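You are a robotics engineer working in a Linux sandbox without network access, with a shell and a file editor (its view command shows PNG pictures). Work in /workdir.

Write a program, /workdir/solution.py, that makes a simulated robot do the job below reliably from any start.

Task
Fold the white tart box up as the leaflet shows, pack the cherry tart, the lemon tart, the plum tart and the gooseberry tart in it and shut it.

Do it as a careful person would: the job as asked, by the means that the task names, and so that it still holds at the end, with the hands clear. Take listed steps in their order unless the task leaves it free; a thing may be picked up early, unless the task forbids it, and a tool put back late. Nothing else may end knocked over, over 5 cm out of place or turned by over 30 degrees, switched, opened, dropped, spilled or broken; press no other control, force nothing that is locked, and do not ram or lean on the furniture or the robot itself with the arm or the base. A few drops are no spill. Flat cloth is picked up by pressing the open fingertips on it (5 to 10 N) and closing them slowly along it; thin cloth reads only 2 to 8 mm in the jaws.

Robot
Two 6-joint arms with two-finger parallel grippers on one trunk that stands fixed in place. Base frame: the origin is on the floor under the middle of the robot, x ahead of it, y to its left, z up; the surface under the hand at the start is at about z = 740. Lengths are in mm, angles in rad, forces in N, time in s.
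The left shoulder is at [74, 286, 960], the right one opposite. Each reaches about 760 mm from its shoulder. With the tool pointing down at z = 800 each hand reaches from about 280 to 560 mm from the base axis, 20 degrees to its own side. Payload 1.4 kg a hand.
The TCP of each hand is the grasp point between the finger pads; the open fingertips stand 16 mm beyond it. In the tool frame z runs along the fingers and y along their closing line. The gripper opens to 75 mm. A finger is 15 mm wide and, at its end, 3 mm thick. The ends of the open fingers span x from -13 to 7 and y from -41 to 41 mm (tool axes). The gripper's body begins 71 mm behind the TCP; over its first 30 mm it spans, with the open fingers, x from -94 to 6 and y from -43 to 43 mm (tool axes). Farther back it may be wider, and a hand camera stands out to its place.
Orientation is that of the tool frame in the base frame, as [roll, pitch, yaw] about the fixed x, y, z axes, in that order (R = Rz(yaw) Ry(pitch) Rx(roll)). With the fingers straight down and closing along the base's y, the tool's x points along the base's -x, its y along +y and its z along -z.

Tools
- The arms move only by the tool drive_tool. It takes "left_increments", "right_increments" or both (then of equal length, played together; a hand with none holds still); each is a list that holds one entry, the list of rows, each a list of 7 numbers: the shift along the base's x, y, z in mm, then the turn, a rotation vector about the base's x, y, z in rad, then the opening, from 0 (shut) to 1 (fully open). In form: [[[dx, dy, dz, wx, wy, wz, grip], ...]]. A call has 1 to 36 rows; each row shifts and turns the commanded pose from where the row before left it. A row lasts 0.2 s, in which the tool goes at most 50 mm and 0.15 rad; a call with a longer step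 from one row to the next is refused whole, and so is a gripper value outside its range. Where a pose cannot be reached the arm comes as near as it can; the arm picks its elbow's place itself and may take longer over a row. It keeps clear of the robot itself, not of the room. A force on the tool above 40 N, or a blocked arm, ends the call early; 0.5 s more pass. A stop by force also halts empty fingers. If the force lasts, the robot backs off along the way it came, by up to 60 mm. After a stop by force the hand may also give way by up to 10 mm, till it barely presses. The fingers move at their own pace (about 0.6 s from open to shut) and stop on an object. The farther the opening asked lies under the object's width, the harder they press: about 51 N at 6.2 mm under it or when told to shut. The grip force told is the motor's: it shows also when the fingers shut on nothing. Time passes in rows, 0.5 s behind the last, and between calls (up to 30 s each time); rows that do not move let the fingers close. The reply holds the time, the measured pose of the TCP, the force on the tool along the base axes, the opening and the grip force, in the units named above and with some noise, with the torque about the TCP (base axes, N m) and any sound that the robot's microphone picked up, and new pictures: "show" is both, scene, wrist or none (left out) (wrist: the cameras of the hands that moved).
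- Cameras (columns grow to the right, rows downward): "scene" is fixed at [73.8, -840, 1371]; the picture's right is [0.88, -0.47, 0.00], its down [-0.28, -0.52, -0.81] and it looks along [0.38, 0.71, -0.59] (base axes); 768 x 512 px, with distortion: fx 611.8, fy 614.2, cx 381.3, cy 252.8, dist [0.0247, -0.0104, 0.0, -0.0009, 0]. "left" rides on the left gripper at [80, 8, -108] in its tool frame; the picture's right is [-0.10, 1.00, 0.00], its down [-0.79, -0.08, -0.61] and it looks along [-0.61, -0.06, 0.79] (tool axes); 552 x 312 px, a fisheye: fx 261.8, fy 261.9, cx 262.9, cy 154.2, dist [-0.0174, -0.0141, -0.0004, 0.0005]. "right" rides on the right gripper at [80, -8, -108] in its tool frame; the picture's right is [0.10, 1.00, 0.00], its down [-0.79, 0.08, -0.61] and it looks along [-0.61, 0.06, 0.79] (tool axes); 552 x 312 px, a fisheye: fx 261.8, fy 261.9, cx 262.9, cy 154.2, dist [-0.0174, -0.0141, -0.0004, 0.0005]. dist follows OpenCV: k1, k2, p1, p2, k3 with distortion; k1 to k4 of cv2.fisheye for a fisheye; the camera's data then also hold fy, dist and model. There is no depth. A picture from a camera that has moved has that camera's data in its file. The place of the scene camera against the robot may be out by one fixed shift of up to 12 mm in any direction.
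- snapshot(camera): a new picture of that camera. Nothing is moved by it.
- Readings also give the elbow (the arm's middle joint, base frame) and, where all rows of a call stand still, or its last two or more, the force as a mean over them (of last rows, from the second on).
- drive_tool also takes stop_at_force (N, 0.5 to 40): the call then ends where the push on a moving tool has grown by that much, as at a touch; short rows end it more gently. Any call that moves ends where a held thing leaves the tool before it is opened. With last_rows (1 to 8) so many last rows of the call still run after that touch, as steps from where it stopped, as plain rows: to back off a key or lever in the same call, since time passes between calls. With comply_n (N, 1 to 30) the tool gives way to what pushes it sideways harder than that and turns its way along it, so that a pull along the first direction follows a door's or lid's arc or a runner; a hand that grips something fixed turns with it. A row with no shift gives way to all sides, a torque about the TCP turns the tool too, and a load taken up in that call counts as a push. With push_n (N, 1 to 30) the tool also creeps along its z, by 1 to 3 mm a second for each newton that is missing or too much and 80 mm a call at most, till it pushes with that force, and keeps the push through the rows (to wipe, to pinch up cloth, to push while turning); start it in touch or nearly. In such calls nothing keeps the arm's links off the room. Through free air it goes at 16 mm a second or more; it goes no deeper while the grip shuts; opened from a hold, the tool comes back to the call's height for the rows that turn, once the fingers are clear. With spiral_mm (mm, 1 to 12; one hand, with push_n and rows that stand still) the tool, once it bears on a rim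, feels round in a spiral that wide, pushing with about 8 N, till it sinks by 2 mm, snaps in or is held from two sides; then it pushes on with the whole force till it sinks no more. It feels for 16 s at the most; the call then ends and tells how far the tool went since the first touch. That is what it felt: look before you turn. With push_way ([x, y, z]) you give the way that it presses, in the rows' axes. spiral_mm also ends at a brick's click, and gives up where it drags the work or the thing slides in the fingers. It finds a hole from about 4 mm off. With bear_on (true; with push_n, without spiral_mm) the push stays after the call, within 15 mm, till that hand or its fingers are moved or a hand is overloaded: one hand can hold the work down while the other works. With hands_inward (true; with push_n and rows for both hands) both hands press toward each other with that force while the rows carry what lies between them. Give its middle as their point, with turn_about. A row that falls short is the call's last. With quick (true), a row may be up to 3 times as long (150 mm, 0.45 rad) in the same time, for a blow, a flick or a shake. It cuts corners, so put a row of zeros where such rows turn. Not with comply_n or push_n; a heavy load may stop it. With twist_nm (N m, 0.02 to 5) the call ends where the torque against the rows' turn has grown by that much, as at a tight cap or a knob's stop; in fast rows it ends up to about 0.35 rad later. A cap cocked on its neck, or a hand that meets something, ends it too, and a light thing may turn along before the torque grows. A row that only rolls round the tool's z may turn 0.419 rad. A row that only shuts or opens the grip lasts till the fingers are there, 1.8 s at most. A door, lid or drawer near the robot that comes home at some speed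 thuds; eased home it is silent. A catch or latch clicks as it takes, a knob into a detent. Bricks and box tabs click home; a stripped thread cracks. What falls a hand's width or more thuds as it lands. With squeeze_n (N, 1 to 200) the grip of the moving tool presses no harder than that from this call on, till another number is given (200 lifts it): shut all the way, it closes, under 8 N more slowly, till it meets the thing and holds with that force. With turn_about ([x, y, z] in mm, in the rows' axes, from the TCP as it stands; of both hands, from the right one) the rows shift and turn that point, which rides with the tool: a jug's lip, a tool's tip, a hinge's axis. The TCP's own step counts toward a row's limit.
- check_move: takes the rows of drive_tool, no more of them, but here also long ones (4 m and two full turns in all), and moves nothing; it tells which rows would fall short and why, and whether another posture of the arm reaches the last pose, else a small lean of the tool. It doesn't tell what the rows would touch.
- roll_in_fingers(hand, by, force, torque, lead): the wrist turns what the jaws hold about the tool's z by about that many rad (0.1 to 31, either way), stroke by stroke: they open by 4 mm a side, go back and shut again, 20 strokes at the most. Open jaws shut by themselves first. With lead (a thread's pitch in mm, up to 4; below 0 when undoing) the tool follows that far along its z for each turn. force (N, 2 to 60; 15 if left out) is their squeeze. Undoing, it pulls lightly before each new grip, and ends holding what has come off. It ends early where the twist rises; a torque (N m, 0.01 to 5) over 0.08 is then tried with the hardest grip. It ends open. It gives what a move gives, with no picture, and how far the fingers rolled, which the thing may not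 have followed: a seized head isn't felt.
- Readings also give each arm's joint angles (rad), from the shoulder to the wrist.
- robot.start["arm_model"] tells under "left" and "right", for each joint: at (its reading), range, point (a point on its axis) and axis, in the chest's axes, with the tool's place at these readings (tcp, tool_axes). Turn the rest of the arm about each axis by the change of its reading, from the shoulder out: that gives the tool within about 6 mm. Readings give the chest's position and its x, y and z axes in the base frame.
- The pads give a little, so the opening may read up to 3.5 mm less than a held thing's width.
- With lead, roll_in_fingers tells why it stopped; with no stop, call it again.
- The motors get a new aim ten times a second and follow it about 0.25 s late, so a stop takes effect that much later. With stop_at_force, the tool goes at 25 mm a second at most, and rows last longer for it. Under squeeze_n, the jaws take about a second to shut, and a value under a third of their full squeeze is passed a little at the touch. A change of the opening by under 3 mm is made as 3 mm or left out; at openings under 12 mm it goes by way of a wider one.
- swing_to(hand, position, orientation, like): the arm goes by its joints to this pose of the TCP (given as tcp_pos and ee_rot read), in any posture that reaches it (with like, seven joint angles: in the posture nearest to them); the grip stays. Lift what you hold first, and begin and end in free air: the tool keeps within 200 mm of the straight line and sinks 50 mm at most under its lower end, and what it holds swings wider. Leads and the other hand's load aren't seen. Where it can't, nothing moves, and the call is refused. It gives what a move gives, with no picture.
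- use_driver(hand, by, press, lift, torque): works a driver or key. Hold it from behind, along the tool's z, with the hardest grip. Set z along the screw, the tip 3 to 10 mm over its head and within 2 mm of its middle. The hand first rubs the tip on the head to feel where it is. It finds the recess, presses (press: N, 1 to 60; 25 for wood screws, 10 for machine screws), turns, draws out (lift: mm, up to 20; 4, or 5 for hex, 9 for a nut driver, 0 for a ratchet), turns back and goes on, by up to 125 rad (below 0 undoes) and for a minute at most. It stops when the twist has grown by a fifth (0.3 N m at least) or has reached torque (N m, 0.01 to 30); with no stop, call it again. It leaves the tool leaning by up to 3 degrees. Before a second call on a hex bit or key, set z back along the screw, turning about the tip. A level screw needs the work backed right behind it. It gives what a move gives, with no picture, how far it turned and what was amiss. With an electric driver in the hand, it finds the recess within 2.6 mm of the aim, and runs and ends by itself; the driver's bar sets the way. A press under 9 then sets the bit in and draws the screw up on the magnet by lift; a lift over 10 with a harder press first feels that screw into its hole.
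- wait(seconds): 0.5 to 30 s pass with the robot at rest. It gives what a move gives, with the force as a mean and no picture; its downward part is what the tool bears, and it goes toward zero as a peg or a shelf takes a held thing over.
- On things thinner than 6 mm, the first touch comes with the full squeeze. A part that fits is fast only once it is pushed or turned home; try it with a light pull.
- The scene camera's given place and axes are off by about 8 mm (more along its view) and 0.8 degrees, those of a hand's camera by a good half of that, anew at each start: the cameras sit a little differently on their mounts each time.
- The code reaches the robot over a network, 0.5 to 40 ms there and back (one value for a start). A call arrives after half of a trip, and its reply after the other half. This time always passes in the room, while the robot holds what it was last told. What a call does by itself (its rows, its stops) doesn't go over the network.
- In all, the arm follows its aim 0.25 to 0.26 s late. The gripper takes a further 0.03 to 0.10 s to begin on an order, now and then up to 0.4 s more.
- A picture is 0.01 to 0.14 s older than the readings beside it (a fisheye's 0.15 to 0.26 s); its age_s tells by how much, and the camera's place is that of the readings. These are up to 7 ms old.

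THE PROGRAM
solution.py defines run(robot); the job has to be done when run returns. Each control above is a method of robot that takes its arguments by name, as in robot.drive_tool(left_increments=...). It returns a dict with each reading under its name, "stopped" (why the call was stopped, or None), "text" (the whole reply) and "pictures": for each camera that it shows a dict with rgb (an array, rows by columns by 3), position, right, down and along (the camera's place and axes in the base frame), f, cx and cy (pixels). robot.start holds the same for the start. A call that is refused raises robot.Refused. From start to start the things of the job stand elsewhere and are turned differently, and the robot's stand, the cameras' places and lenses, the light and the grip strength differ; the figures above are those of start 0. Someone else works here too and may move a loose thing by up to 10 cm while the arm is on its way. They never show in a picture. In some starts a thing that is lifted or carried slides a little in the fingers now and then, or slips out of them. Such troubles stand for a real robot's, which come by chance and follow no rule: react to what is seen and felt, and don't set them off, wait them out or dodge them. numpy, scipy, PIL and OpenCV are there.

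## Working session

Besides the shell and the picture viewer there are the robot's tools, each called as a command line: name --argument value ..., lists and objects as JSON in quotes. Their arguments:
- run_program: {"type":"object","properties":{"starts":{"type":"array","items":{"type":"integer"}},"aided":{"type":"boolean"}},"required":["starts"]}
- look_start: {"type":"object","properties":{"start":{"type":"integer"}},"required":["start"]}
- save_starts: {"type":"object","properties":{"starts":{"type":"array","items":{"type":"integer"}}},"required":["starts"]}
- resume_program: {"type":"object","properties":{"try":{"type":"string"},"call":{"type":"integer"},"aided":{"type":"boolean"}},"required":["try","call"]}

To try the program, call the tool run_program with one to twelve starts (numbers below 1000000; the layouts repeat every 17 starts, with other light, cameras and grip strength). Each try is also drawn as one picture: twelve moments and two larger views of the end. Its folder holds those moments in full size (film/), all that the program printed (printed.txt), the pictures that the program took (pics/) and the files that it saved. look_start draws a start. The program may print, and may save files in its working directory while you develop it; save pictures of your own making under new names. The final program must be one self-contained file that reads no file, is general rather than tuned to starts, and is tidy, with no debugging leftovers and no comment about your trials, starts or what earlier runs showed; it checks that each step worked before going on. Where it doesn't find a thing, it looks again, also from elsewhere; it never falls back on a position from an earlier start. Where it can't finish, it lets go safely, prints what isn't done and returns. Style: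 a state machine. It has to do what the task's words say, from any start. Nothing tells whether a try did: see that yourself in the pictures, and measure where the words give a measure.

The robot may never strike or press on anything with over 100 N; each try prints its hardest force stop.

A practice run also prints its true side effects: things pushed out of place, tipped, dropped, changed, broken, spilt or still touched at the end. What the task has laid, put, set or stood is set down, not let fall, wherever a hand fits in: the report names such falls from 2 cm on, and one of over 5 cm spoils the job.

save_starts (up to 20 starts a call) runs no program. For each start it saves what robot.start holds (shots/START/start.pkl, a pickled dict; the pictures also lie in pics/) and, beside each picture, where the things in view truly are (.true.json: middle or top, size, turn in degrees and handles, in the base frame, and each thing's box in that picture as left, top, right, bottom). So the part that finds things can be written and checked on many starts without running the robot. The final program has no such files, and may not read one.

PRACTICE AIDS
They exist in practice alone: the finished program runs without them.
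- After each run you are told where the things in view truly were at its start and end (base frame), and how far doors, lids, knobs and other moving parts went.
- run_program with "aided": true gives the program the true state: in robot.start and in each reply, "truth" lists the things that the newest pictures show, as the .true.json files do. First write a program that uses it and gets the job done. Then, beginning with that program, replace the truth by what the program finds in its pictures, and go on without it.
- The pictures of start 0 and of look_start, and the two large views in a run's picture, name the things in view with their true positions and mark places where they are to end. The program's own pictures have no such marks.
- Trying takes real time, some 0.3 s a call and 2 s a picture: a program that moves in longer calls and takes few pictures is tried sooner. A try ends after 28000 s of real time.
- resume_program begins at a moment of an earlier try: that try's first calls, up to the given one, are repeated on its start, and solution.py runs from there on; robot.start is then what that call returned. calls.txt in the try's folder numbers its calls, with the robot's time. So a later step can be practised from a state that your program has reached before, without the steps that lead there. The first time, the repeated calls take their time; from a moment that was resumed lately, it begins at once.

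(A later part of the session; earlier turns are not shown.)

```bash
cd /workdir/w; cat src/d_plan.py
```

```text
# ---------------------------------------------------------------- ways of working the card

SIDES = ('far side', 'near side')
EARS = ('far back ear', 'far front ear', 'near back ear', 'near front ear')
WINGS = ('far wing', 'near wing')
BEND_TO = {'side': 149, 'rim': 161, 'wing': 157, 'flap': 114}
# To catch an edge, the outer finger comes off the table bit by bit while the jaws close: share of the dip, and mm.
CATCH = ((1, 4), (0.95, 4), (0.9, 4), (0.8, 8), (0.65, 8), (0.5, 12), (0.35, 12), (0.2, 15.5), (0.05, 15.5), (-0.1, 19),
         (-0.25, 19))


def rest_angle(bent):
    """Where a crease comes to rest after it has been bent this far."""
    return max(0.0, 0.55 * bent - 5)


def fold_steps(length, inside, start, most, end):
    """Fold angle, roll and opening while the outer finger turns a panel over, the inner one standing `inside`."""
    height, roll, stuck, steps = length * sin(start), 0.0, True, []
    for angle in np.arange(start, end, 2.0):
        edge = vec(inside + length * cos(angle), length * sin(angle))
        on_face = np.degrees(np.arctan2(27 * sin(angle) + 1.5, inside + 27 * cos(angle)))
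        if angle - roll < 90:
            stuck = stuck and np.hypot(*edge) > height + 5 and angle - roll <= 60
            if stuck:
                wanted = np.degrees(np.arctan2(edge[1], edge[0]) - np.arcsin(height / np.hypot(*edge)))
                if wanted > most and angle - roll < 50:
                    break
                stuck = wanted <= most
                roll = min(wanted, most)
            else:
                roll = min(most, max(roll, min(roll + 1.5, on_face)))
            width = edge @ vec(cos(roll), sin(roll))
        else:
            roll = min(roll + 1.5, most, on_face)
            width = inside * sin(angle) / sin(angle - roll)
            if inside * sin(roll) / sin(angle - roll) < 14 or edge @ vec(cos(roll), sin(roll)) < 4:
                break
        steps.append((angle, roll, width + 1.5 * sin(min(angle, 90))))
    return steps


def reach_and_bend(box, name):
    """How far a panel reaches from its crease and how far it is bent; the rim counts with the inner wall."""
    names = ['rim', 'inner'] if name == 'rim' else [name]
    return sum(PANELS[n].length for n in names) - 3 * (name == 'rim'), sum(box[n] for n in names)


class Bite:
    """One hand across a crease: the inner finger pins the card down, the outer one turns the panel over."""

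    def __init__(self, box, name, hand, along, flip, pitch, most):
        self.name, self.hand, self.variant = name, hand, (hand, along, flip, pitch, most)
        panel, (length, start) = PANELS[name], reach_and_bend(box, name)
        self.touched = [p.name for p in FOLDS if panel.index in p.chain] + [n for n in PANELS if 'ear' in n and name == 'rim']
        start = np.clip(start, 0, 80)
        flat, self.attempt = start < 7, (name, hand, along, flip, pitch, start // 7)
        out, axis = box.R @ panel.out, box.R @ panel.axis
        crease = box.at(panel.hinge * np.abs(panel.out) + along * np.abs(panel.axis) + Z * CARD)
        R = box.R @ ori(flip + 90 * abs(panel.out[0]), pitch)
        corner = 7 if pitch > 0 else -10
        if flat:
            R = turn(Z, 10 * np.sign(corner * np.cross(out, R[:, 0])[2])) @ R
        sense = np.sign(out @ R[:, 1])
        inside = min(OPEN - 4 - length * cos(start), length + 9)
        end = BEND_TO[name.split()[-1]]
        steps = fold_steps(length, inside, start, min(most, 24) if flat and name != 'rim' else most, end)
        self.reached = steps[-1][0]
        pinning, self.squeeze, lead = (25, 20, min(19, inside - 4)) if flat else (19, 10, 8) if start < 50 else (14, 14, 3)

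        def way(roll, width, asked, press=0.0, lift=0.0, share=1.0, aside=0.0):
            pin = Way(crease - (inside + 1.5 - aside) * out + lift * Z, turn(axis, roll) @ R, asked,
                      -press * Z - press * np.clip(0.22 - roll / 120, 0, 0.22) * out,
                      vec(corner, -sense * (width / 2 + 1.5), 16))
            return by_point(pin, pin.point * (1, 2 * share - 1, 1))

        dip, aside = -4.0 if flat else -1.0, 10 * sin(start)
        self.hover = way(0, OPEN, OPEN, lift=max(45, length * sin(start) + 20), aside=aside)
        self.near = way(dip, OPEN, OPEN, lift=11, aside=aside)
        self.land = [way(dip, OPEN, OPEN, lift=5), way(dip, OPEN, OPEN, 5, share=0.6),
                     way(dip, OPEN, OPEN, pinning, share=0.85)]
        asked, marks = OPEN, steps[:1]
        for step in steps:
            if abs(step[1] - marks[-1][1]) > 3.5 or marks[-1][2] - step[2] > 3.5 or step is steps[-1]:
                marks.append(step)
        self.work = [way(dip * part, steps[0][2], steps[0][2] - min(less, lead), pinning, share=0.85)
                     for part, less in (CATCH if flat else CATCH[:7:3])]
        for angle, roll, width in marks:
            wanted = width - np.interp(angle - roll, (25, 80), (lead, 1))
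            if wanted < asked - 3:
                asked = wanted
            self.work.append(way(roll, width, asked, pinning))
        self.axis, self.out, self.crease, self.sense, self.corner = axis, out, crease, sense, corner
        if inside > length + 4 and end > 160:
            self.reached, grip = 180, inside - 29
            self.work += [way(12, grip + 1, grip, 12, share=0.6), way(6, grip, grip, 16, share=0.3),
                          way(2, grip, grip, 18, share=0.15), way(1, grip, grip, 18, share=0.15)]
            marks = [(0, 17, 64), (0, 23, grip + 14), (0, 23, grip + 4), (0, 16, grip - 4), (0, 6, grip - 8)]
        else:
            marks = marks[::-3][::-1]
        self.leave = [way(roll, min(OPEN, width + 8), min(OPEN, width + 8), 12) for _, roll, width in marks[::-1]]
        self.leave += [way(0, OPEN, OPEN, 8), way(0, OPEN, OPEN, lift=5), way(0, OPEN, OPEN, lift=15, aside=aside),
                       way(0, OPEN, OPEN, lift=72, aside=aside)]

    def ways(self):
        return [self.hover, self.near, self.land[-1]] + self.work[::-3] + self.leave[::2]


def bites(box, names):
    along = {'side': (0, -30, 30, -60, 60), 'wing': (-232, -208, -258), 'flap': (0, -40, 40), 'rim': (0, -10, 10)}
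    pitches = lambda name: (-5, 5) if reach_and_bend(box, name)[1] < 7 else (-5, 5, -20, 20)
    for most in (38, 33, 29, 22):
        yield [Bite(box, name, *variant, most) for name in names
               for variant in itertools.product(HANDS, along[name.split()[-1]], (0, 180), pitches(name))]


class Hold:
    """Shut fingers press the carton down."""
    touched, panel = (), None

    def __init__(self, box, hand, v, yaw, pitch, roll, force=12):
        self.hand, self.variant = hand, (hand, v, yaw, pitch, roll, force)
        R = box.R @ turn(X, roll) @ ori(yaw, pitch)
        way = lambda lift, press=0: Way(box.at(0, v, CARD + lift), R, 0, -press * Z, vec(7 if pitch > 0 else -3, 0, 16))
        self.hover, self.near = way(75), way(10)
        self.take, self.leave = [way(0, 4), way(0, force)], [way(0), self.near, self.hover]

    def ways(self):
        return [self.hover, self.take[-1]]


def holds(box, hand, places, force=12):
    side = 1 if hand == 'left' else -1
    return [Hold(box, hand, v, side * yaw, pitch, -side * roll, force)
            for v, yaw, pitch, roll in itertools.product(places, (-70, -35, 0, 35), (5, 20), (0, 15, 28))]


class Drag(Hold):
    """Shut fingers press lightly on the flat blank and slide it along."""
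    touched = tuple(PANELS)

    def __init__(self, box, shift, *variant):
        super().__init__(box, *variant)
        down = self.take[-1]
        pull = 0.4 * np.linalg.norm(down.force) * unit(shift)
        self.work = [down._replace(at=down.at + k * shift, force=down.force + pull) for k in np.linspace(0, 1, 7)[1:]]
        self.leave = [way._replace(at=way.at + shift) for way in self.leave]

    def ways(self):
        return super().ways() + self.work[1::2] + self.leave[-1:]


def drags(box, shift):
    for v in (-50, 0, 50, -150):
        yield [Drag(box, shift, hand, v, yaw, pitch, 0, 7)
               for hand, yaw, pitch in itertools.product(HANDS, (-35, 0, 35), (5, 20, 35))]


class Carry:
    """The jaws take a side wall by its upper edge and slide the whole carton to another place."""

    def __init__(self, box, goal, name, hand, along, flip, pitch):
        self.hand, self.variant = hand, (name, hand, along, flip, pitch)
        side = PANELS[name]
        self.touched, self.panel = tuple(PANELS), name

        def way(share, opening, out=0.0, stand=max(box[name], 80)):
            twin = box.moved(share * (goal - box.origin), -share * box.yaw)
            at, R = twin.placed(name, (114 + out) * side.out + along * Y, {name: stand})
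            return Way(at, R @ turn(side.axis, -90) @ ori(90 + flip, pitch), opening, point=np.zeros(3))

        self.hover, self.near = way(0, OPEN, 70, box[name]), way(0, 30, 0, box[name])
        self.take = [self.near._replace(opening=0)] * 6
        self.work = [way(share, 0) for share in np.linspace(0, 1, 5)]
        self.leave = [way(1, 30)] * 3 + [way(1, 30, 45), way(1, OPEN, 70)]

    def ways(self):
        return [self.hover, self.near] + self.work + self.leave[-1:]


def handles(box):
    return [name for name in SIDES if box[name] > 45]


def carries(box, goal):
    for places in ((15,), (-15, 45)):
        yield [Carry(box, goal, *variant)
               for variant in itertools.product(handles(box), HANDS, places, (0, 180), (-15, 0, 15, 30))]


class Brace:
    """The jaws take a side wall, stand it upright and press the carton down by it."""

    def __init__(self, box, name, hand, along, pitch):
        self.hand, self.variant = hand, (name, hand, along, pitch)
        side = PANELS[name]
        self.touched, self.panel = (name,), name

        def way(stand, opening, out=0.0, press=0.0):
            at, R = box.placed(name, (110 + out) * side.out + along * Y, {name: stand})
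            return Way(at, R @ turn(side.axis, -90) @ ori(90, pitch), opening, -press * Z, np.zeros(3))

        self.hover, self.near = way(box[name], OPEN, 70), way(box[name], 30)
        self.take = [self.near._replace(opening=0)] * 6 + [way(88, 0, 0, 4), way(92, 0, 0, 15)]
        self.ease = way(88, 0, 0, 15)
        self.leave = [way(85, 0)] + [way(85, 30)] * 3 + [way(85, 30, 45), way(85, OPEN, 70)]

    def ways(self):
        return [self.hover, self.near, self.take[-1], self.leave[-1]]


def braces(box, names, hand):
    return [Brace(box, name, hand, along, pitch) for name in names for along in (-15, -30) for pitch in (42, 50)]


class EarTwist:
    """The jaws take an ear by its upper edge and turn it about its crease."""

    def __init__(self, box, name, hand, flip, lean, upright, ahead):
        self.name, self.hand, self.variant = name, hand, (hand, flip, lean, upright, ahead)
        ear = PANELS[name]
        side = FOLDS[ear.parent - 1]
        self.touched, self.panel = (name, side.name), name
        down = -cos(lean) * side.out - sin(lean) * ear.out
        axes = np.array([np.cross(flip * Z, down), flip * Z, down]).T

        def way(angle, opening, lift=0.0, lead=0.0, stand=upright):
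            at = box.placed(name, 132 * side.out + ear.hinge * Y + 33 * ear.out, {name: angle, side.name: stand})[0]
            R = box.placed(name, ear.hinge, {name: angle + lead, side.name: stand})[1] @ axes
            return Way(at + lift * Z, R, opening, point=vec(-4, 0, 0))

        first, stand = np.clip(box[name], 0, 90), box[side.name]
        self.hover, self.near = (way(first, OPEN, 60, ahead, stand), way(first, 36, 0, ahead, stand))
        self.take = [way(first + ahead / 2, 0, 0, ahead / 2, stand)] * 6
        self.work = [way(angle, 0) for angle in np.linspace(first + ahead + 8, 152, 14)]
        self.leave = [way(angle, 0) for angle in (135, 120, 105, 90)] + [way(88, 30)] * 3 + [way(88, 30, 40),
                                                                                        way(88, OPEN, 60)]

    def ways(self):
        return [self.hover, self.near] + self.work[::-3] + self.leave[-1:]


def ear_twists(box, name):
    for ahead in (0, 18, 32):
        yield [EarTwist(box, name, *variant, ahead)
               for variant in itertools.product(HANDS, (1, -1), (0, 14, -14, 26), (78, 87))]


class Lift:
    """The jaws take a panel that stands up, and by it raise the wall that it hangs on."""

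    def __init__(self, box, wall, name, hand, along, pitch, pivot, high):
        self.hand, self.variant = hand, (name, hand, along, pitch, pivot, high)
        self.touched, self.panel = [p.name for p in FOLDS if INDEX[wall] in p.chain], name
        panel, first, bent = PANELS[name], box[wall], box[name]
        least, weight = (42, 4.5) if wall == 'front' else (85, 1.8)

        def way(raised, bent, opening, out=0.0, pull=0.0):
            spot = along * np.abs(panel.axis) + panel.hinge * np.abs(panel.out) + (panel.length - 20 + out) * panel.out
            at, R = box.placed(name, spot, {wall: raised, name: bent})
            normal = box.placed(wall, spot, {wall: raised})[1][:, 2]
            R = R @ turn(panel.axis, -90) @ ori(90 * abs(panel.out[0]), pitch + pivot * raised / high)
            return Way(at, R, opening, pull * normal, np.zeros(3))

        self.rest, last = rest_angle(high), min(bent, 1.45 * least + 5)
        self.hover, self.near = way(first, bent, OPEN, 65), way(first, bent, 34)
        self.take = [way(first, bent, 0)] * 6
        self.work = [way(first + (high - first) * k, bent + (least - bent) * k, 0, pull=weight * min(1, 3 * k))
                     for k in np.linspace(0, 1, 8)[1:]]
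        self.leave = [way(raised, (last + least) / 2, 0) for raised in ((high + self.rest) / 2, self.rest - 5)]
        self.leave += [way(self.rest - 5, last, opening, out) for opening, out in [(34, 0)] * 3 + [(34, 45), (OPEN, 65)]]

    def ways(self):
        return [self.hover, self.near] + self.work[::-3] + self.leave[-1:]


def lifts(box, wall):
    if wall == 'front':
        yield [Lift(box, wall, 'inner', 'left', u, pitch, 0, 62) for u in (0, -14, 14) for pitch in (5, 18, -10)]
    else:
        for high in (80, 66, 54):
            yield [Lift(box, wall, name, 'right', -232, pitch, end - pitch, high)
                   for name in ('near wing', 'far wing') for pitch in (5, 20) for end in (35, 52)]


class WallRoll:
    """One finger pushes the front wall upright, the other rolls the inner wall over the ears.

    The jaws then hold both walls together while the palm presses the tabs down into their slots.
    """
    touched = ('front', 'rim', 'inner', 'near front ear', 'far front ear', 'near side', 'far side')

    def __init__(self, box, hand, u, pitch):
        self.hand, self.variant = hand, (hand, u, pitch)
        crease = PANELS['front'].hinge[1]

        def way(inward, z, opening, lean, push=(0, 0), pitch=pitch):
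            tip = vec(7 if pitch > 0 else -10, -(opening / 2 + 1.5), 16)
            return Way(box.at(u, crease - inward, z), box.R @ turn(X, -lean) @ ori(0, pitch), opening,
                       box.R @ vec(0, -push[0], push[1]), tip)

        def behind(front, lean, push):
            return way(46.5 * cos(lean) - 48 * cos(front) - 2, 46.5 * sin(lean) + 48 * sin(front), 45, lean, push)

        front, tilt = box['front'], box['front'] + box['rim'] + box['inner'] - 90
        over = lambda a, off=42: way(off * sin(a) - 58 * cos(front), off * cos(a) + 1.5 + 58 * sin(front), 45, 42)
        self.hover, self.near = over(tilt - 14, 95)._replace(opening=OPEN), over(tilt - 22)
        self.stand = [over(a) for a in np.linspace(tilt, 45, 3)]
        self.stand += [behind(a, np.interp(a, (60, 88), (42, 33)), np.interp(a, (front, 65), (0, 4.5)) * vec(sin(a), cos(a)))
                       for a in np.linspace(front + 8, 88, 5)]
        self.stand += [way(39, 58, 43, 18, (3.5, -5))]
        self.roll = [way(38, 49, 41, 12, (3, -10)), way(33, 40, 35, 10, (2, -14)), way(27, 32, 28, 6, (1, -14)),
                     way(18, 26, 19, 2, (0, -8))]
        self.pinch = [way(9.5, 24, 9.5, 0, (0, -4))._replace(opening=0)] * 8
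        tilted = by_point(way(9.5, 30, 9.5, 0, pitch=-28)._replace(opening=0), PALM)
        press = lambda force, opening: Way(tilted.at * (1, 1, 0) + (TABLE + 55) * Z, tilted.R, opening, -force * Z, PALM)
        self.tilt = [tilted, press(10, 0), press(21, 0)]
        self.press = 3 * [press(*step) for step in ((27, 0), (28, 9.6), (30, 13), (30, 0), (6, 0))]
        self.leave = [tilted._replace(opening=opening) for opening in (13, 30, 30)]
        self.leave += [way(20, 72, 31, 0, pitch=-15), way(42, 110, OPEN, 0)]
        if tilt > 42:
            low = behind(front - 14, 42, (0, 0))
            self.near, self.stand[:3] = low._replace(at=low.at - 25 * low.R[:, 2]), [low]
            self.hover = low._replace(at=low.at - 60 * low.R[:, 2] + 25 * Z, opening=OPEN)
        if front > 80:
            self.hover, self.near, self.stand, self.roll = self.leave[-1], self.leave[-2], [], []

    def ways(self):
        return [self.hover, self.near] + self.stand[::2] + self.roll[::2] + self.pinch[:1] + self.press[2:3] + self.leave[-2:]


def wall_rolls(box):
    yield [WallRoll(box, 'left', -50, pitch) for pitch in (-5, 5, -15)]


class Stop:
    """Two fingertips stand against the front wall, so that the carton cannot slide away."""
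    touched = ('front', 'rim', 'inner', 'near front ear', 'far front ear')

    def __init__(self, box, hand, yaw, pitch, roll):
        self.hand, self.variant = hand, (hand, yaw, pitch, roll)
        R = box.R @ turn(Y, roll) @ ori(yaw, pitch)
        way = lambda v, z: Way(box.at(0, v, z), R, 50, point=vec(7 if pitch < 0 else -13, 0, 16))
        self.hover, self.near, self.press = way(118, 95)._replace(opening=OPEN), way(104, 38), way(90, 38)
        self.leave = [self.near, way(150, 60), way(160, 130)]

    def ways(self):
        return [self.hover, self.press, self.leave[-1]]


def stops(box, hand):
    return [Stop(box, hand, yaw, pitch, roll) for yaw, pitch in ((90, -25), (90, -35), (90, -15)) for roll in (0, -8)]


class LidPush:
    """A fingertip pushes the lid from behind: first to stand the back wall up, later to bring the lid over.

    For that the jaws are open, and the rear finger ends against the back wall.
    """
    touched = ('back', 'lid', 'flap', 'near wing', 'far wing')

    def __init__(self, box, shutting, hand, pitch):
        self.hand, self.variant = hand, (hand, pitch)
        opening = OPEN * shutting

        def way(back, lid, along, lean, off=0.0, push=0.0):
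            at, R = box.placed('lid', vec(0, -135.8 - along, -1.5 - off), {'back': back, 'lid': lid})
            return Way(at, box.R @ turn(X, lean) @ ori(0, pitch), opening, push * R[:, 2], vec(0, opening / 2 + 2, 16))

        back, lid = box['back'], box['lid']
        if shutting:
            self.hover, self.near = way(back, lid, 175, 40, 45), way(back, lid, 100, 45, 25)
            self.work = [way(back + (90 - back) * k, max(lid, 28 * k), 90 - 36 * k, 45 - 3 * k, 8 - 8 * k, 2 * k)
                         for k in np.linspace(0, 1, 5)]
            self.work += [way(*step, 0, 2.5) for step in ((90, 42, 55, 42), (90, 52, 60, 40), (89, 59, 63, 39))
                          if step[1] > lid]
            self.home = way(88, 65, 67, 39.5, 0, 2)
            self.leave = [self.home._replace(at=self.home.at + box.R @ vec(0, -25, up), force=0 * Z) for up in (15, 90)]
        else:
            self.near = way(back, lid, 178, 35, 25)
            self.hover = self.near._replace(at=self.near.at + box.R @ vec(0, -15, 70))
            self.work = [way(back + 4, lid, 152, 35, 14)] + [
                way(a, lid + 15 * k, 150 - 35 * k, 35, 14 - 14 * k, 1.5)
                for a, k in zip(np.linspace(back + 14, 88, 5), np.linspace(0, 1, 5))]
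            self.home = way(91, 34, 85, 30, 0, 3)
            self.leave = [way(90, 25, 100, 33), way(70, 20, 125, 38), way(42, 15, 150, 42, 10), way(42, 15, 200, 35, 30)]

    def ways(self):
        return [self.hover, self.near] + self.work[::2] + [self.home, self.leave[-1]]


def lid_pushes(box, shutting):
    yield [LidPush(box, shutting, 'right', pitch) for pitch in (5, 20, -10)]


class Tuck:
    """One finger brings the lid down while the other bends the flap in behind the front wall."""
    touched = tuple(PANELS)

    def __init__(self, box, hand, pitch):
        self.hand, self.variant = hand, (hand, pitch)
        flap = min(box['flap'], 85)

        def way(lid, flap, lever, down=0.0, inward=0.0, off=0.0):
            folds = {'back': 88, 'lid': lid, 'flap': flap}
            upper = box.placed('lid', vec(0, -271, -1.5 - off), folds)[0]
            lower = box.placed('flap', vec(0, -298.8 - lever, -1.5 - off), folds)[0]
            _, v, z = (upper - lower) @ box.R
            R = box.R @ turn(X, -np.degrees(np.arctan2(z, -v))) @ ori(0, pitch)
            return Way((upper + lower) / 2, R, min(np.hypot(v, z), OPEN), box.R @ vec(0, -inward, -down),
                       vec(7 if pitch > 0 else -10, 0, 16))

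        self.near = way(62, flap, 44, off=10)._replace(opening=OPEN)
        self.hover = self.near._replace(at=self.near.at + box.R @ vec(0, 10, 30))
        self.work = [way(68, flap + 3, 37, 1), way(69, (flap + 110) / 2, 33, 1.5, 1.5), way(70, 110, 28, 1.5, 3.5),
                     way(76, 108, 26, 2, 3.5), way(80, 102, 25, 3, 3)]
        self.work.append(way(85, 96, 16, 2, 1))
        last = way(83, 92, 18, off=3)
        self.leave = [last._replace(at=last.at + box.R @ vec(0, v, z)) for v, z in ((0, 0), (6, 12), (20, 60))]

    def ways(self):
        return [self.hover] + self.work[::2] + self.leave[-1:]


def tucks(box):
    yield [Tuck(box, 'left', pitch) for pitch in (5, 18, -10)]


class LidPress:
    """Shut fingertips press the lid home."""
    touched = tuple(PANELS)

    def __init__(self, box, hand, yaw, pitch):
        self.hand, self.variant = hand, (hand, yaw, pitch)
        way = lambda z, press=0: Way(box.at(0, 55, z), box.R @ ori(yaw, pitch), 0, -press * Z, vec(7, 0, 16))
        self.hover, self.near = way(150)._replace(opening=OPEN), way(90)
        self.work = [way(72, 3), way(62, 4), way(55, 4)]
        self.leave = [way(56), way(75), way(110), self.hover]

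    def ways(self):
        return [self.hover, self.work[-1]]


def lid_presses(box):
    yield [LidPress(box, 'left', yaw, pitch) for yaw in (0, -35) for pitch in (5, 20)]


GRIP, PAD = vec(-3, 0, 0), vec(-3, 0, 8)
SLOTS = [vec(u, v, CARD) for v in (-38, 26) for u in (33, -33)]


class Grasp:
    """The jaws stand on both sides of a tart's rim, to take it or to set it down."""
    touched = ()

    def __init__(self, foot, name, hand, yaw, pitch, opening, grip=GRIP):
        self.foot, self.tart, self.hand, self.variant = foot, name, hand, (name, hand, yaw, pitch, opening)
        R = ori(yaw, pitch)
        way = lambda up, back=0: Way(foot + (TART_HEIGHT + up) * Z - back * R[:, 2], R, opening, point=grip)
        boxed = opening < OPEN
        self.hover, self.near, self.down = way(50 + 20 * boxed, 50), way(36 + 32 * boxed), way(0)

    def ways(self):
        return [self.hover, self.near, blend(self.near, self.down, 0.7), self.down]


class Flip(Grasp):
    """A tart that lies face down is turned onto its edge, from where it tips onto its base under the hand."""

    def __init__(self, foot, name, hand, yaw, pitch, opening):
        super().__init__(foot, name, hand, yaw, pitch, opening, PAD + 6.5 * Z @ ori(yaw, pitch))
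        way = lambda pitch, up: Way(foot + up * Z, ori(yaw, pitch), 66, point=PAD)
        self.tip, self.on_edge, self.leave = [way(pitch, 42), way(5, 42), way(54, 42)], way(54, 26), way(54, 80)
        self.landing = foot - 42 * turn(Z, yaw) @ X

    def ways(self):
        return super().ways() + self.tip + [self.on_edge, self.leave]


class Route:
    """A hand that holds a tart goes straight from corner to corner."""
    touched = ()

    def __init__(self, hand, corners):
        self.hand, self.corners = hand, corners
        self.legs = [(a, b, between(a, b, 20, 0.15)) for a, b in itertools.pairwise(corners)]
        self.length = sum(count for _, _, count in self.legs)

    def ways(self):
        return [blend(a, b, k / count)._replace(opening=OPEN) for a, b, count in self.legs for k in range(count + 1)]


def grasps(foot, name, arm, pitch, opening, headings=(0, -25, 25, -50, 50, -90, 90)):
    """Grasps whose heading is told from the line between the arm's root and the tart."""
    x, y, _ = foot - arm.root
    return [Grasp(foot, name, arm.name, np.degrees(np.arctan2(y, x)) + heading, pitch, opening) for heading in headings]


def boxed_grasps(box, foot, name, arm, pitch):
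    return [Grasp(foot, name, arm.name, box.yaw + yaw + more, pitch, 64) for yaw in (45, -45, 135, -135)
            for more in (0, -15, 15)]


def flips(foot, name):
    return [Flip(foot, name, hand, yaw, -35, OPEN) for hand in HANDS for yaw in range(-130, 131, 20)]
```

```bash
cd /workdir/w; cat src/e_job.py; cat x11.py
```

```text
# ---------------------------------------------------------------- planning and looking

def gap(a, b):
    """The least distance between the hulls of the two arms, each in several postures."""
    return (cdist(a.reshape(-1, 3), b.reshape(-1, 3))
            - np.tile(HULL_RADIUS, len(a))[:, None] - np.tile(HULL_RADIUS, len(b))).min()


def beyond(*parts):
    return np.linalg.norm(np.maximum(parts, 0), axis=0)


CARD_SQUEEZE, TART_SQUEEZE = 28, 3
TRAVEL_HEIGHTS, CARRY_HEIGHTS = (110, 165, 220, 275), (48, 85)
APPROACHES = ([[spot] for spot in ((0, 150), (90, 150), (-90, 150), (150, 30), (-150, 30), (175, -30))]
              + [[(u, -250), (u, v)] for u in (150, 175, 200, 225, -150, -175) for v in (-90, -20)])
CARTON_LOOKOUTS = ((400, 190), (340, 230), (440, 170))
TABLE_LOOKOUTS = ((350, 200, -10, -20), (260, 300, 0, -20), (450, 380, 0, 20), (400, 230, -10, 0),
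                  (350, 420, 15, -20), (480, 250, 0, 30), (380, 300, -25, 10))


class Worker(Rig):
    """Chooses among plans, travels between them, and looks for the carton and the tarts."""

    def __init__(self, robot):
        super().__init__(robot)
        self.carton_seen = False
        self.cramped = False
        self.unmoved = False
        self.rounds = 0
        self.dropped = {}

    def clearance(self, arm, hulls, touched=(), tart=None):
        """The least distance from an arm in these postures to its shoulder, the leaflet, the tarts and the carton."""
        x, y, z = np.moveaxis(hulls, -1, 0)
        gaps = [self.table.from_leaflet(hulls) + 15,
                beyond(np.hypot(x - arm.root[0], y - arm.root[1]) - 62, 860 - z) + 99 * (HULL_LINK > 0),
                z - TABLE + 99 * (HULL[:, 5] != 0) + 8]
        gaps += [beyond(np.hypot(x - foot[0], y - foot[1]) - TART_RADIUS, z - foot[2] - TART_HEIGHT) + 6
                 for name, foot in self.table.feet().items() if name != tart]
        return min((np.array(gaps) - HULL_RADIUS).min(), self.box.gap(hulls, touched))

    def room(self, plan):
        """The least margin, roughly in mm, that a plan keeps to the arm's limits and to what is around."""
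        arm, least, hulls, told = self.arms[plan.hand], 40, [], []
        for way in plan.ways():
            q, torque, room = arm.solve(way)
            pins = way.force[2] < -4 and way.at[2] < TABLE + 15
            least = min(least, room, way.at[0] - self.table.edge - 3 if pins else room)
            if least < 0:
                return least
            hulls.append(arm.hull(q, way.opening))
            told += [arm.hull(arm.told(q, torque), way.opening)] if torque.any() else []
        plan.hulls = np.array(hulls + told)
        trunk = beyond(plan.hulls[..., 0] - 170, np.abs(plan.hulls[..., 2] - 825) - 40) - HULL_RADIUS
        return min(least, trunk.min(), self.clearance(arm, np.array(hulls), plan.touched, getattr(plan, 'tart', None)))

    def ranked(self, plans):
        return sorted((x for x in ((self.room(p), p) for p in plans) if x[0] > 0), key=lambda x: -x[0])

    def accept(self, options, enough):
        """The best option of the first group that has one with room enough, or else the best of all."""
        most, best = 0, None
        for group in options:
            most, best = max([(most, best)] + list(group), key=lambda x: x[0])
            if most > enough:
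                break
        if not best:
            self.cramped = True
            raise Upset
        return best

    def choose(self, groups, enough=12):
        return self.accept((self.ranked(group) for group in groups), enough)

    def choose_pair(self, helpers, groups, enough=12):
        """Plans for a helping hand and a working hand that leave room for each other."""
        helping = functools.cache(lambda hand: self.ranked(helpers(hand)))
        return self.accept(([(min(room, spare, gap(helper.hulls, plan.hulls)), (helper, plan))
                             for room, plan in self.ranked(group)[:6] for spare, helper in helping(other(plan.hand))]
                            for group in groups), enough)

    def above(self, hand, way, height):
        """The way point lifted to a height, and drawn back as far as the arm needs for that."""
        way = way._replace(at=way.at + Z * max(0, TABLE + height - way.at[2]), force=np.zeros(3))
        inward = unit((self.arms[hand].root - way.at) * (1, 1, 0))
        for back, lean in sorted(itertools.product(range(0, 130, 10), range(0, 41, 4)), key=lambda x: x[0] + 3 * x[1]):
            drawn = way._replace(at=way.at + back * inward, R=turn(np.cross(Z, inward), lean) @ way.R)
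            if self.arms[hand].solve(drawn)[2] > 6:
                return drawn
        return way

    def passage(self, hand, start, goal):
        """The two ends of a swing that is high enough to clear the carton."""
        arm, options = self.arms[hand], []
        for height in TRAVEL_HEIGHTS:
            ends = [self.above(hand, way, height) for way in (start, goal)]
            hulls = [arm.hull(q, OPEN) for q in np.linspace(*(arm.solve(way)[0] for way in ends), 14)]
            options.append((self.box.gap(np.array(hulls), ()), ends))
            if options[-1][0] > 32:
                break
        return max(options, key=lambda x: x[0])[1]

    def go(self, goals):
        now = {h: self.arms[h].here(goals[h].point) for h in goals}
        if any(np.linalg.norm(now[h].at - g.at) > 45 or np.linalg.norm(rotvec(now[h].R @ g.R.T)) > 0.5
               for h, g in goals.items()):
            ends = {h: self.passage(h, now[h], g) for h, g in goals.items()}
            self.follow({h: [ends[h][0]] for h in goals})
            self.swing({h: ends[h][1] for h in goals})
        laden = any(arm.holding for arm in self.arms.values())
        self.follow({h: [g, g] for h, g in goals.items()}, squeeze_n=TART_SQUEEZE if laden else 200)

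    def routes(self, hand, goal, height):
        """Routes at this height: to a place on the table, or to the carton's side and only there up and over it."""
        start = self.arms[hand].here(goal.point)
        low = lambda way: self.above(hand, way._replace(at=way.at * (1, 1, 0)), height)
        if not self.in_carton(goal.at):
            yield Route(hand, [start, low(start), low(goal), goal])
        for spots, yaw in itertools.product(APPROACHES, range(-90, 121, 30)):
            vias = [low(start._replace(at=self.box.at(*spot, 0), R=turn(Z, yaw) @ start.R)) for spot in spots]
            yield Route(hand, [start, low(start), *vias, self.above(hand, vias[-1], goal.at[2] - TABLE - 25), goal])

    def carry(self, hand, goal):
        """Takes a tart along low and over the table, by the shortest route that keeps it off the carton and the others."""
        things = np.vstack([self.box.marks()] + [foot + 25 * Z for foot in self.table.feet().values()])
        away = np.r_[[42] * len(OWNER), [60] * len(self.table.feet())]
        nearest = min(self.table.edge + 30, self.arms[hand].here(goal.point).at[0], goal.at[0]) - 1
        for slack, height in itertools.product((0, 5), CARRY_HEIGHTS * (not self.in_carton(self.arms[hand].tcp))):
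            for route in sorted(self.routes(hand, goal, height), key=lambda route: route.length):
                line = np.array([way.at for way in route.ways()])
                if (line[:, 0].min() > nearest and (cdist(line, things) > away - slack).all()
                        and self.room(route) > 5 - slack and self.box.gap(route.hulls, ()) > 12 - slack):
                    return self.follow({hand: route.corners})

    def park(self, *hands):
        goals = {h: Way(vec(290, 400 * arm.side, 960), ori(0, 10), OPEN) for h, arm in self.arms.items()
                 if h in hands and (arm.tcp[2] < 950 or arm.tcp[1] * arm.side < 350)}
        if goals:
            self.go(goals)

    def open_up(self, *hands):
        """Opens the jaws where they are, so that they take no card along."""
        self.follow({h: [self.arms[h].here()._replace(opening=max(AJAR, self.arms[h].asked))] * 4 for h in hands})

    def withdraw(self):
        """Lifts the hands off whatever they are at."""
        self.open_up(*HANDS)
        self.follow({h: [self.above(h, arm.here(), 110)] for h, arm in self.arms.items()})

    def release(self, plan, step=12):
        """Takes a hand off its work, whatever stops it on the way."""
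        if not self.follow({plan.hand: plan.leave}, step=step):
            self.open_up(plan.hand)
            self.back_off({plan.hand: plan.leave[-1]})

    def back_off(self, goals):
        """Takes hands that were stopped into free air, and finds out where their commands stand."""
        self.swing(goals)
        self.settle(goals)

    def lookout(self, hand, x, y, yaw, pitch):
        arm = self.arms[hand]
        for height in (200, 250, 300):
            way = self.above(hand, Way(vec(x, y, TABLE), ori(yaw * arm.side, pitch), OPEN), height)
            if self.box.gap(arm.hull(arm.solve(way)[0], OPEN)[None], ()) > 60:
                break
        return way

    def look(self, hand):
        """Finds the carton in a picture; upsets the step if it is not about where it was thought to be."""
        box, view = self.box, self.view(hand)
        before = copy.copy(box)
        if not box.see_carton(hand, view, FAIR_FIT if self.unmoved else GOOD_FIT):
            box.search({hand: view}, 70, 16)
            if not box.see_carton(hand, view, CLEAR_FIT):
                box.origin, box.R = before.origin, before.R
                self.carton_seen = False
        if not self.carton_seen or np.linalg.norm(box.origin - before.origin) > 30 or abs(box.yaw - before.yaw) > 10:
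            raise Upset
        return view

    def survey(self, reach, twist):
        """Finds the carton anew, from high up and with every hand that is free."""
        box, arms = self.box, {h: arm for h, arm in self.arms.items() if not arm.holding}
        for x, y in CARTON_LOOKOUTS:
            self.go({h: self.lookout(h, x, box.at(0, -60, 0)[1] + y * arm.side, -10, 0) for h, arm in arms.items()})
            views, before = {h: self.view(h) for h in arms}, copy.copy(box)
            box.search(views, reach, twist)
            self.carton_seen = any([box.see_carton(h, views[h]) for h in arms])
            if self.carton_seen:
                self.unmoved = np.linalg.norm(box.origin - before.origin) < 8 and abs(box.yaw - before.yaw) < 3
                return self.park(*arms)
            box.origin, box.R = before.origin, before.R
        raise Trouble('the carton is not to be seen')

    def find_tarts(self, chart=False):
        """Looks over the table from more and more places, until all tarts that are not packed have been seen.

        One that has left the jaws may lie face down near there; a fair view of its filling counts for more than that.
        """
        table, best = self.table, {}
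        wanted = [name for name in FILLINGS if name not in table.packed]
        aside, self.rounds = (0, 1, -1)[self.rounds % 3], self.rounds + 1
        table.upturned.clear()
        for count, (x, y, yaw, pitch) in enumerate(TABLE_LOOKOUTS):
            self.go({h: self.lookout(h, x, (y + 45 * abs(aside)) * a.side, yaw + 20 * aside, pitch)
                     for h, a in self.arms.items()})
            for hand in HANDS:
                view = self.view(hand)
                if chart:
                    table.chart(hand, view)
                for name in wanted:
                    sightings = [(*table.match(hand, view, name, vec(480, 0, TABLE), 620), False)]
                    if name in self.dropped:
                        foot, score = table.match(hand, view, None, self.dropped[name], 220)
                        sightings.append((foot, 0.27 + score / 4, True))
                    for foot, score, upturned in sightings:
                        if score > best.get(name, (0.4,))[0]:
                            best[name] = score, foot, upturned
            if count >= 3 * chart and len(best) == len(wanted) and min(seen[0] for seen in best.values()) > 0.65:
                break
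        table.tarts = {name: foot for name, (_, foot, _) in best.items()}
        table.upturned = {name for name, (_, _, upturned) in best.items() if upturned}
        self.park(*HANDS)

    def spot_tart(self, hand, name):
        """Finds a tart near its known place in a new picture; gives how far it was from there."""
        table, view = self.table, self.view(hand)
        before = table.tarts.pop(name)
        foot, score = table.match(hand, view, name, before, 130)
        shift = np.linalg.norm(foot - before)
        if score < (0.15 if shift < 25 else 0.4):
            raise Upset
        table.tarts[name] = foot
        if name in table.upturned:
            self.dropped[name] = foot
        return shift

    def in_carton(self, foot):
        return np.abs((foot - self.box.origin) @ self.box.R)[:2].max() < 75

    def count_packed(self, hand, view):
        """Notes which tarts stand in their slots, and where the others in the carton are.

        They may stand farther from their slots once no more room is needed for another.
        """
        box, table, spots = self.box, self.table, {}
        for name in FILLINGS:
            foot, score = table.match(hand, view, name, box.at(0, 0, CARD), 75)
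            if score > 0.28 and self.in_carton(foot):
                table.packed.pop(name, None)
                table.tarts[name], spots[name] = foot, (foot - box.origin) @ box.R
        for name, spot in spots.items():
            if cdist([spot], SLOTS).min() < (12 if len(spots) == len(FILLINGS) else 9):
                table.packed[name] = spot
                del table.tarts[name]
from harness import *
a=sys.argv[1:]; last=None
for n,name,k,r in calls(a[0].replace('s','_start')):
    if int(a[1])<=n<=int(a[2]) and 't' in r:
        T={t['name'].replace('white tart box','').strip() or 'box':t for t in r.get('truth') or []}; T={SH.get(k_,k_):t for k_,t in T.items()}
        b=T.get('box'); f=lambda v:','.join('%.0f'%x for x in v)
        hs=[h for h in HANDS if h+'_increments' in k]
        st=(b and '%s y%.0f%s'%(f(b['centre'][:2]),b['yaw']%360-180,' t%d'%b['tilt'] if b['tilt'] else ''),' '.join('%s=%.0f'%(AB[x],T[x]['now']) if x in AB else '%s%s'%(x[0],f(T[x]['centre'])) for x in [y.replace('_',' ') for y in a[3:]] if x in T))
        print(n,*['%s%d %s w%.0f F%s'%(h[0],len(k[h+'_increments'][0]),f(r[h+'_tcp_pos']),r[h+'_opening'],f(r[h+'_force'])) for h in hs] or [name],*(st if st!=last else ()),r.get('heard') or '',(r.get('stopped') or '')[11:60]); last=st
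```

View /workdir/runs/111_start129/film.png

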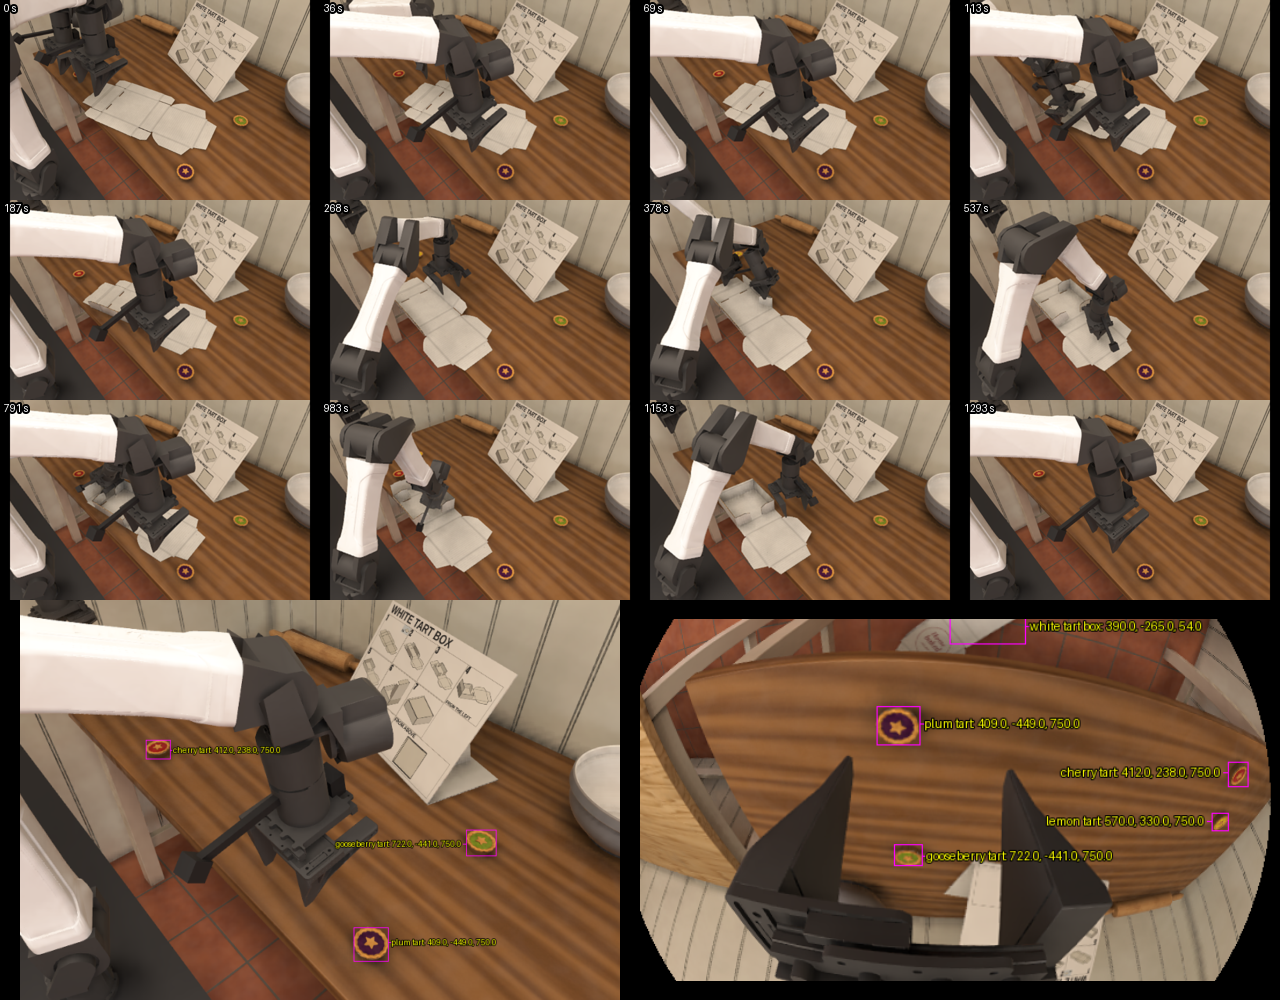

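```bash
cd /workdir/w; export OMP_NUM_THREADS=1 OPENBLAS_NUM_THREADS=1; grep -n "" /workdir/runs/111_start129/log.txt | tail -60 | cut -c1-200
```

```text
76:#328 t800 bring the carton within reach
77:    room 40 (near side,right,15,0,0)
78:    #335 r q0.66 (450 -71 y10) d(-13 +9 +1.8) ri=24/4! in=6/24!
79:    #347 r q0.68 (394 -19 y-2) d(-14 +10 +1.5) ri=24/4! in=6/24!
80:#347 t828 crease the inner wall
81:    #354 l q0.68 (394 -19 y-2) d(-14 +7 +1.3) ri=24/4! in=6/24!
82:#363 t883 crease the inner wall
83:    #365 l q0.68 (393 -20 y-3) d(-15 +7 +1.7) ri=33/5! in=7/33!
84:#374 t927 crease the inner wall
85:    #376 l q0.72 (393 -20 y-3) d(-16 +8 +1.5) fr=0/3 ri=74/8! in=7/74! NFE=87/89
86:#376 t928 raise the front wall
87:    room 23 (right,-30,35,20,28,15) (inner,left,0,-10,0,62)
88:    #383 r q0.81 (393 -20 y-3) d(-15 +9 +1.8) ri=74/8! in=7/73!
89:    #393 l FAIL0.41 (393 -20 y-3) d(-15 +9 +1.8) ri=74/8! in=7/73!
90:    #393 l FAIL0.47 (393 -20 y-3) d(-15 +9 +1.8) ri=74/8! in=7/73!
91:    UPSET in look < lift < raise_front < advance
92:#396 t960 find the carton again
93:    #401 l q0.80 (394 -19 y-3) d(-16 +10 +1.7) ri=74/8! in=7/72!
94:    #401 r q0.83 (394 -19 y-3) d(-16 +7 +1.8) ri=74/7! in=7/72!
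95:#404 t973 raise the front wall
96:    room 25 (right,-30,35,20,28,15) (inner,left,-14,-10,0,62)
97:    #408 r q0.79 (394 -19 y-3) d(-15 +8 +1.8) fr=0/5 in=7/72!
98:    #418 l q0.37 (394 -19 y-3) d(-16 +8 +1.9) fr=0/5 ri=74/7! in=7/72!
99:    #435 l q0.64/0.64/0.64 (395 -18 y-3) d(-16 +10 +2.2) fr=26/27 ri=61/7! in=4/61!
100:#435 t1035 lock the front wall
101:    room 17 (near side,right,-15,50) (left,-50,-5)
102:    #442 r q0.67 (395 -18 y-3) d(-16 +10 +2.1) ri=61/7! in=4/60!
103:    #451 l q0.64 (393 -18 y-2 tilt1) d(-15 +9 +1.1) ri=61/7! in=4/61! NS=92/91
104:    #474 >> stopped in row 2 (left hand): the held thing left the tool; the commanded pose is now the measured one 
105:    #482 >>  heard: click, click
106:    #486 l q0.79 (397 -24 y-4) d(-17 +10 +1.7) fr=89/89 ri=89/81! in=91/99! FS=89/89
107:#486 t1107 fold the far wing
108:    room 22 far wing(right,-208,0,5,38)
109:    #493 r q0.66 (397 -24 y-4) d(-15 +8 +1.7)
110:#499 t1137 fold the far wing
111:    #501 r q0.73 (398 -24 y-4) d(-17 +8 +2.0) FW=6/5
112:#507 t1154 fold the far wing
113:    #509 r q0.80 (396 -22 y-5) d(-18 +7 +2.0) FBE=90/89 FW=18/20
114:    #516 >> stopped in row 22 (right hand): the arm was blocked; the commanded pose is now the measured one 
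115:#521 t1175 fold the far wing
116:    #523 r q0.83 (386 -14 y-7) d(-17 +6 +2.5) FW=39/41
117:#532 t1218 fold the far wing
118:    #534 r q0.77 (386 -14 y-7) d(-16 +5 +2.9) FW=93/90
119:#534 t1219 fold the near wing
120:    room 2 near wing(right,-208,0,-5,38)
121:    #538 r q0.69 (386 -14 y-7) d(-15 +5 +2.7)
122:    #544 >>  heard: thud, thud
123:#544 t1240 fold the near wing
124:    room 4 near wing(right,-208,0,5,38)
125:    #546 r FAIL0.06 (389 -264 y-138 tilt179) d(-18 +255 +133.7) NW=?/16
126:    #546 r FAIL0.08 (389 -264 y-138 tilt179) d(-85 +290 +125.7)
127:    UPSET in look < crease < advance
128:#548 t1245 find the carton again
129:    #553 l FAIL0.22 (389 -264 y-138 tilt179) d(-147 +405 +105.7)
130:    #553 r FAIL0.11 (389 -264 y-138 tilt179) d(-147 +405 +105.7)
131:    #558 l FAIL0.15 (389 -264 y-138 tilt179) d(-163 +186 +141.7)
132:    #558 r FAIL0.12 (389 -264 y-138 tilt179) d(-163 +186 +141.7)
133:    #563 l FAIL0.40 (389 -264 y-138 tilt179) d(-147 +405 +125.7)
134:    #563 r FAIL0.21 (389 -264 y-138 tilt179) d(-147 +405 +125.7)
135:END #575 t1286 (389 -264 y-138 tilt179) d(-18 +255 +133.7) fr=?/88 ri=?/81 in=?/99 NS=?/89 NFE=?/89 NBE=?/89 NW=?/16 FS=?/90 FFE=?/90 FBE=?/88 FW=?/90
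```

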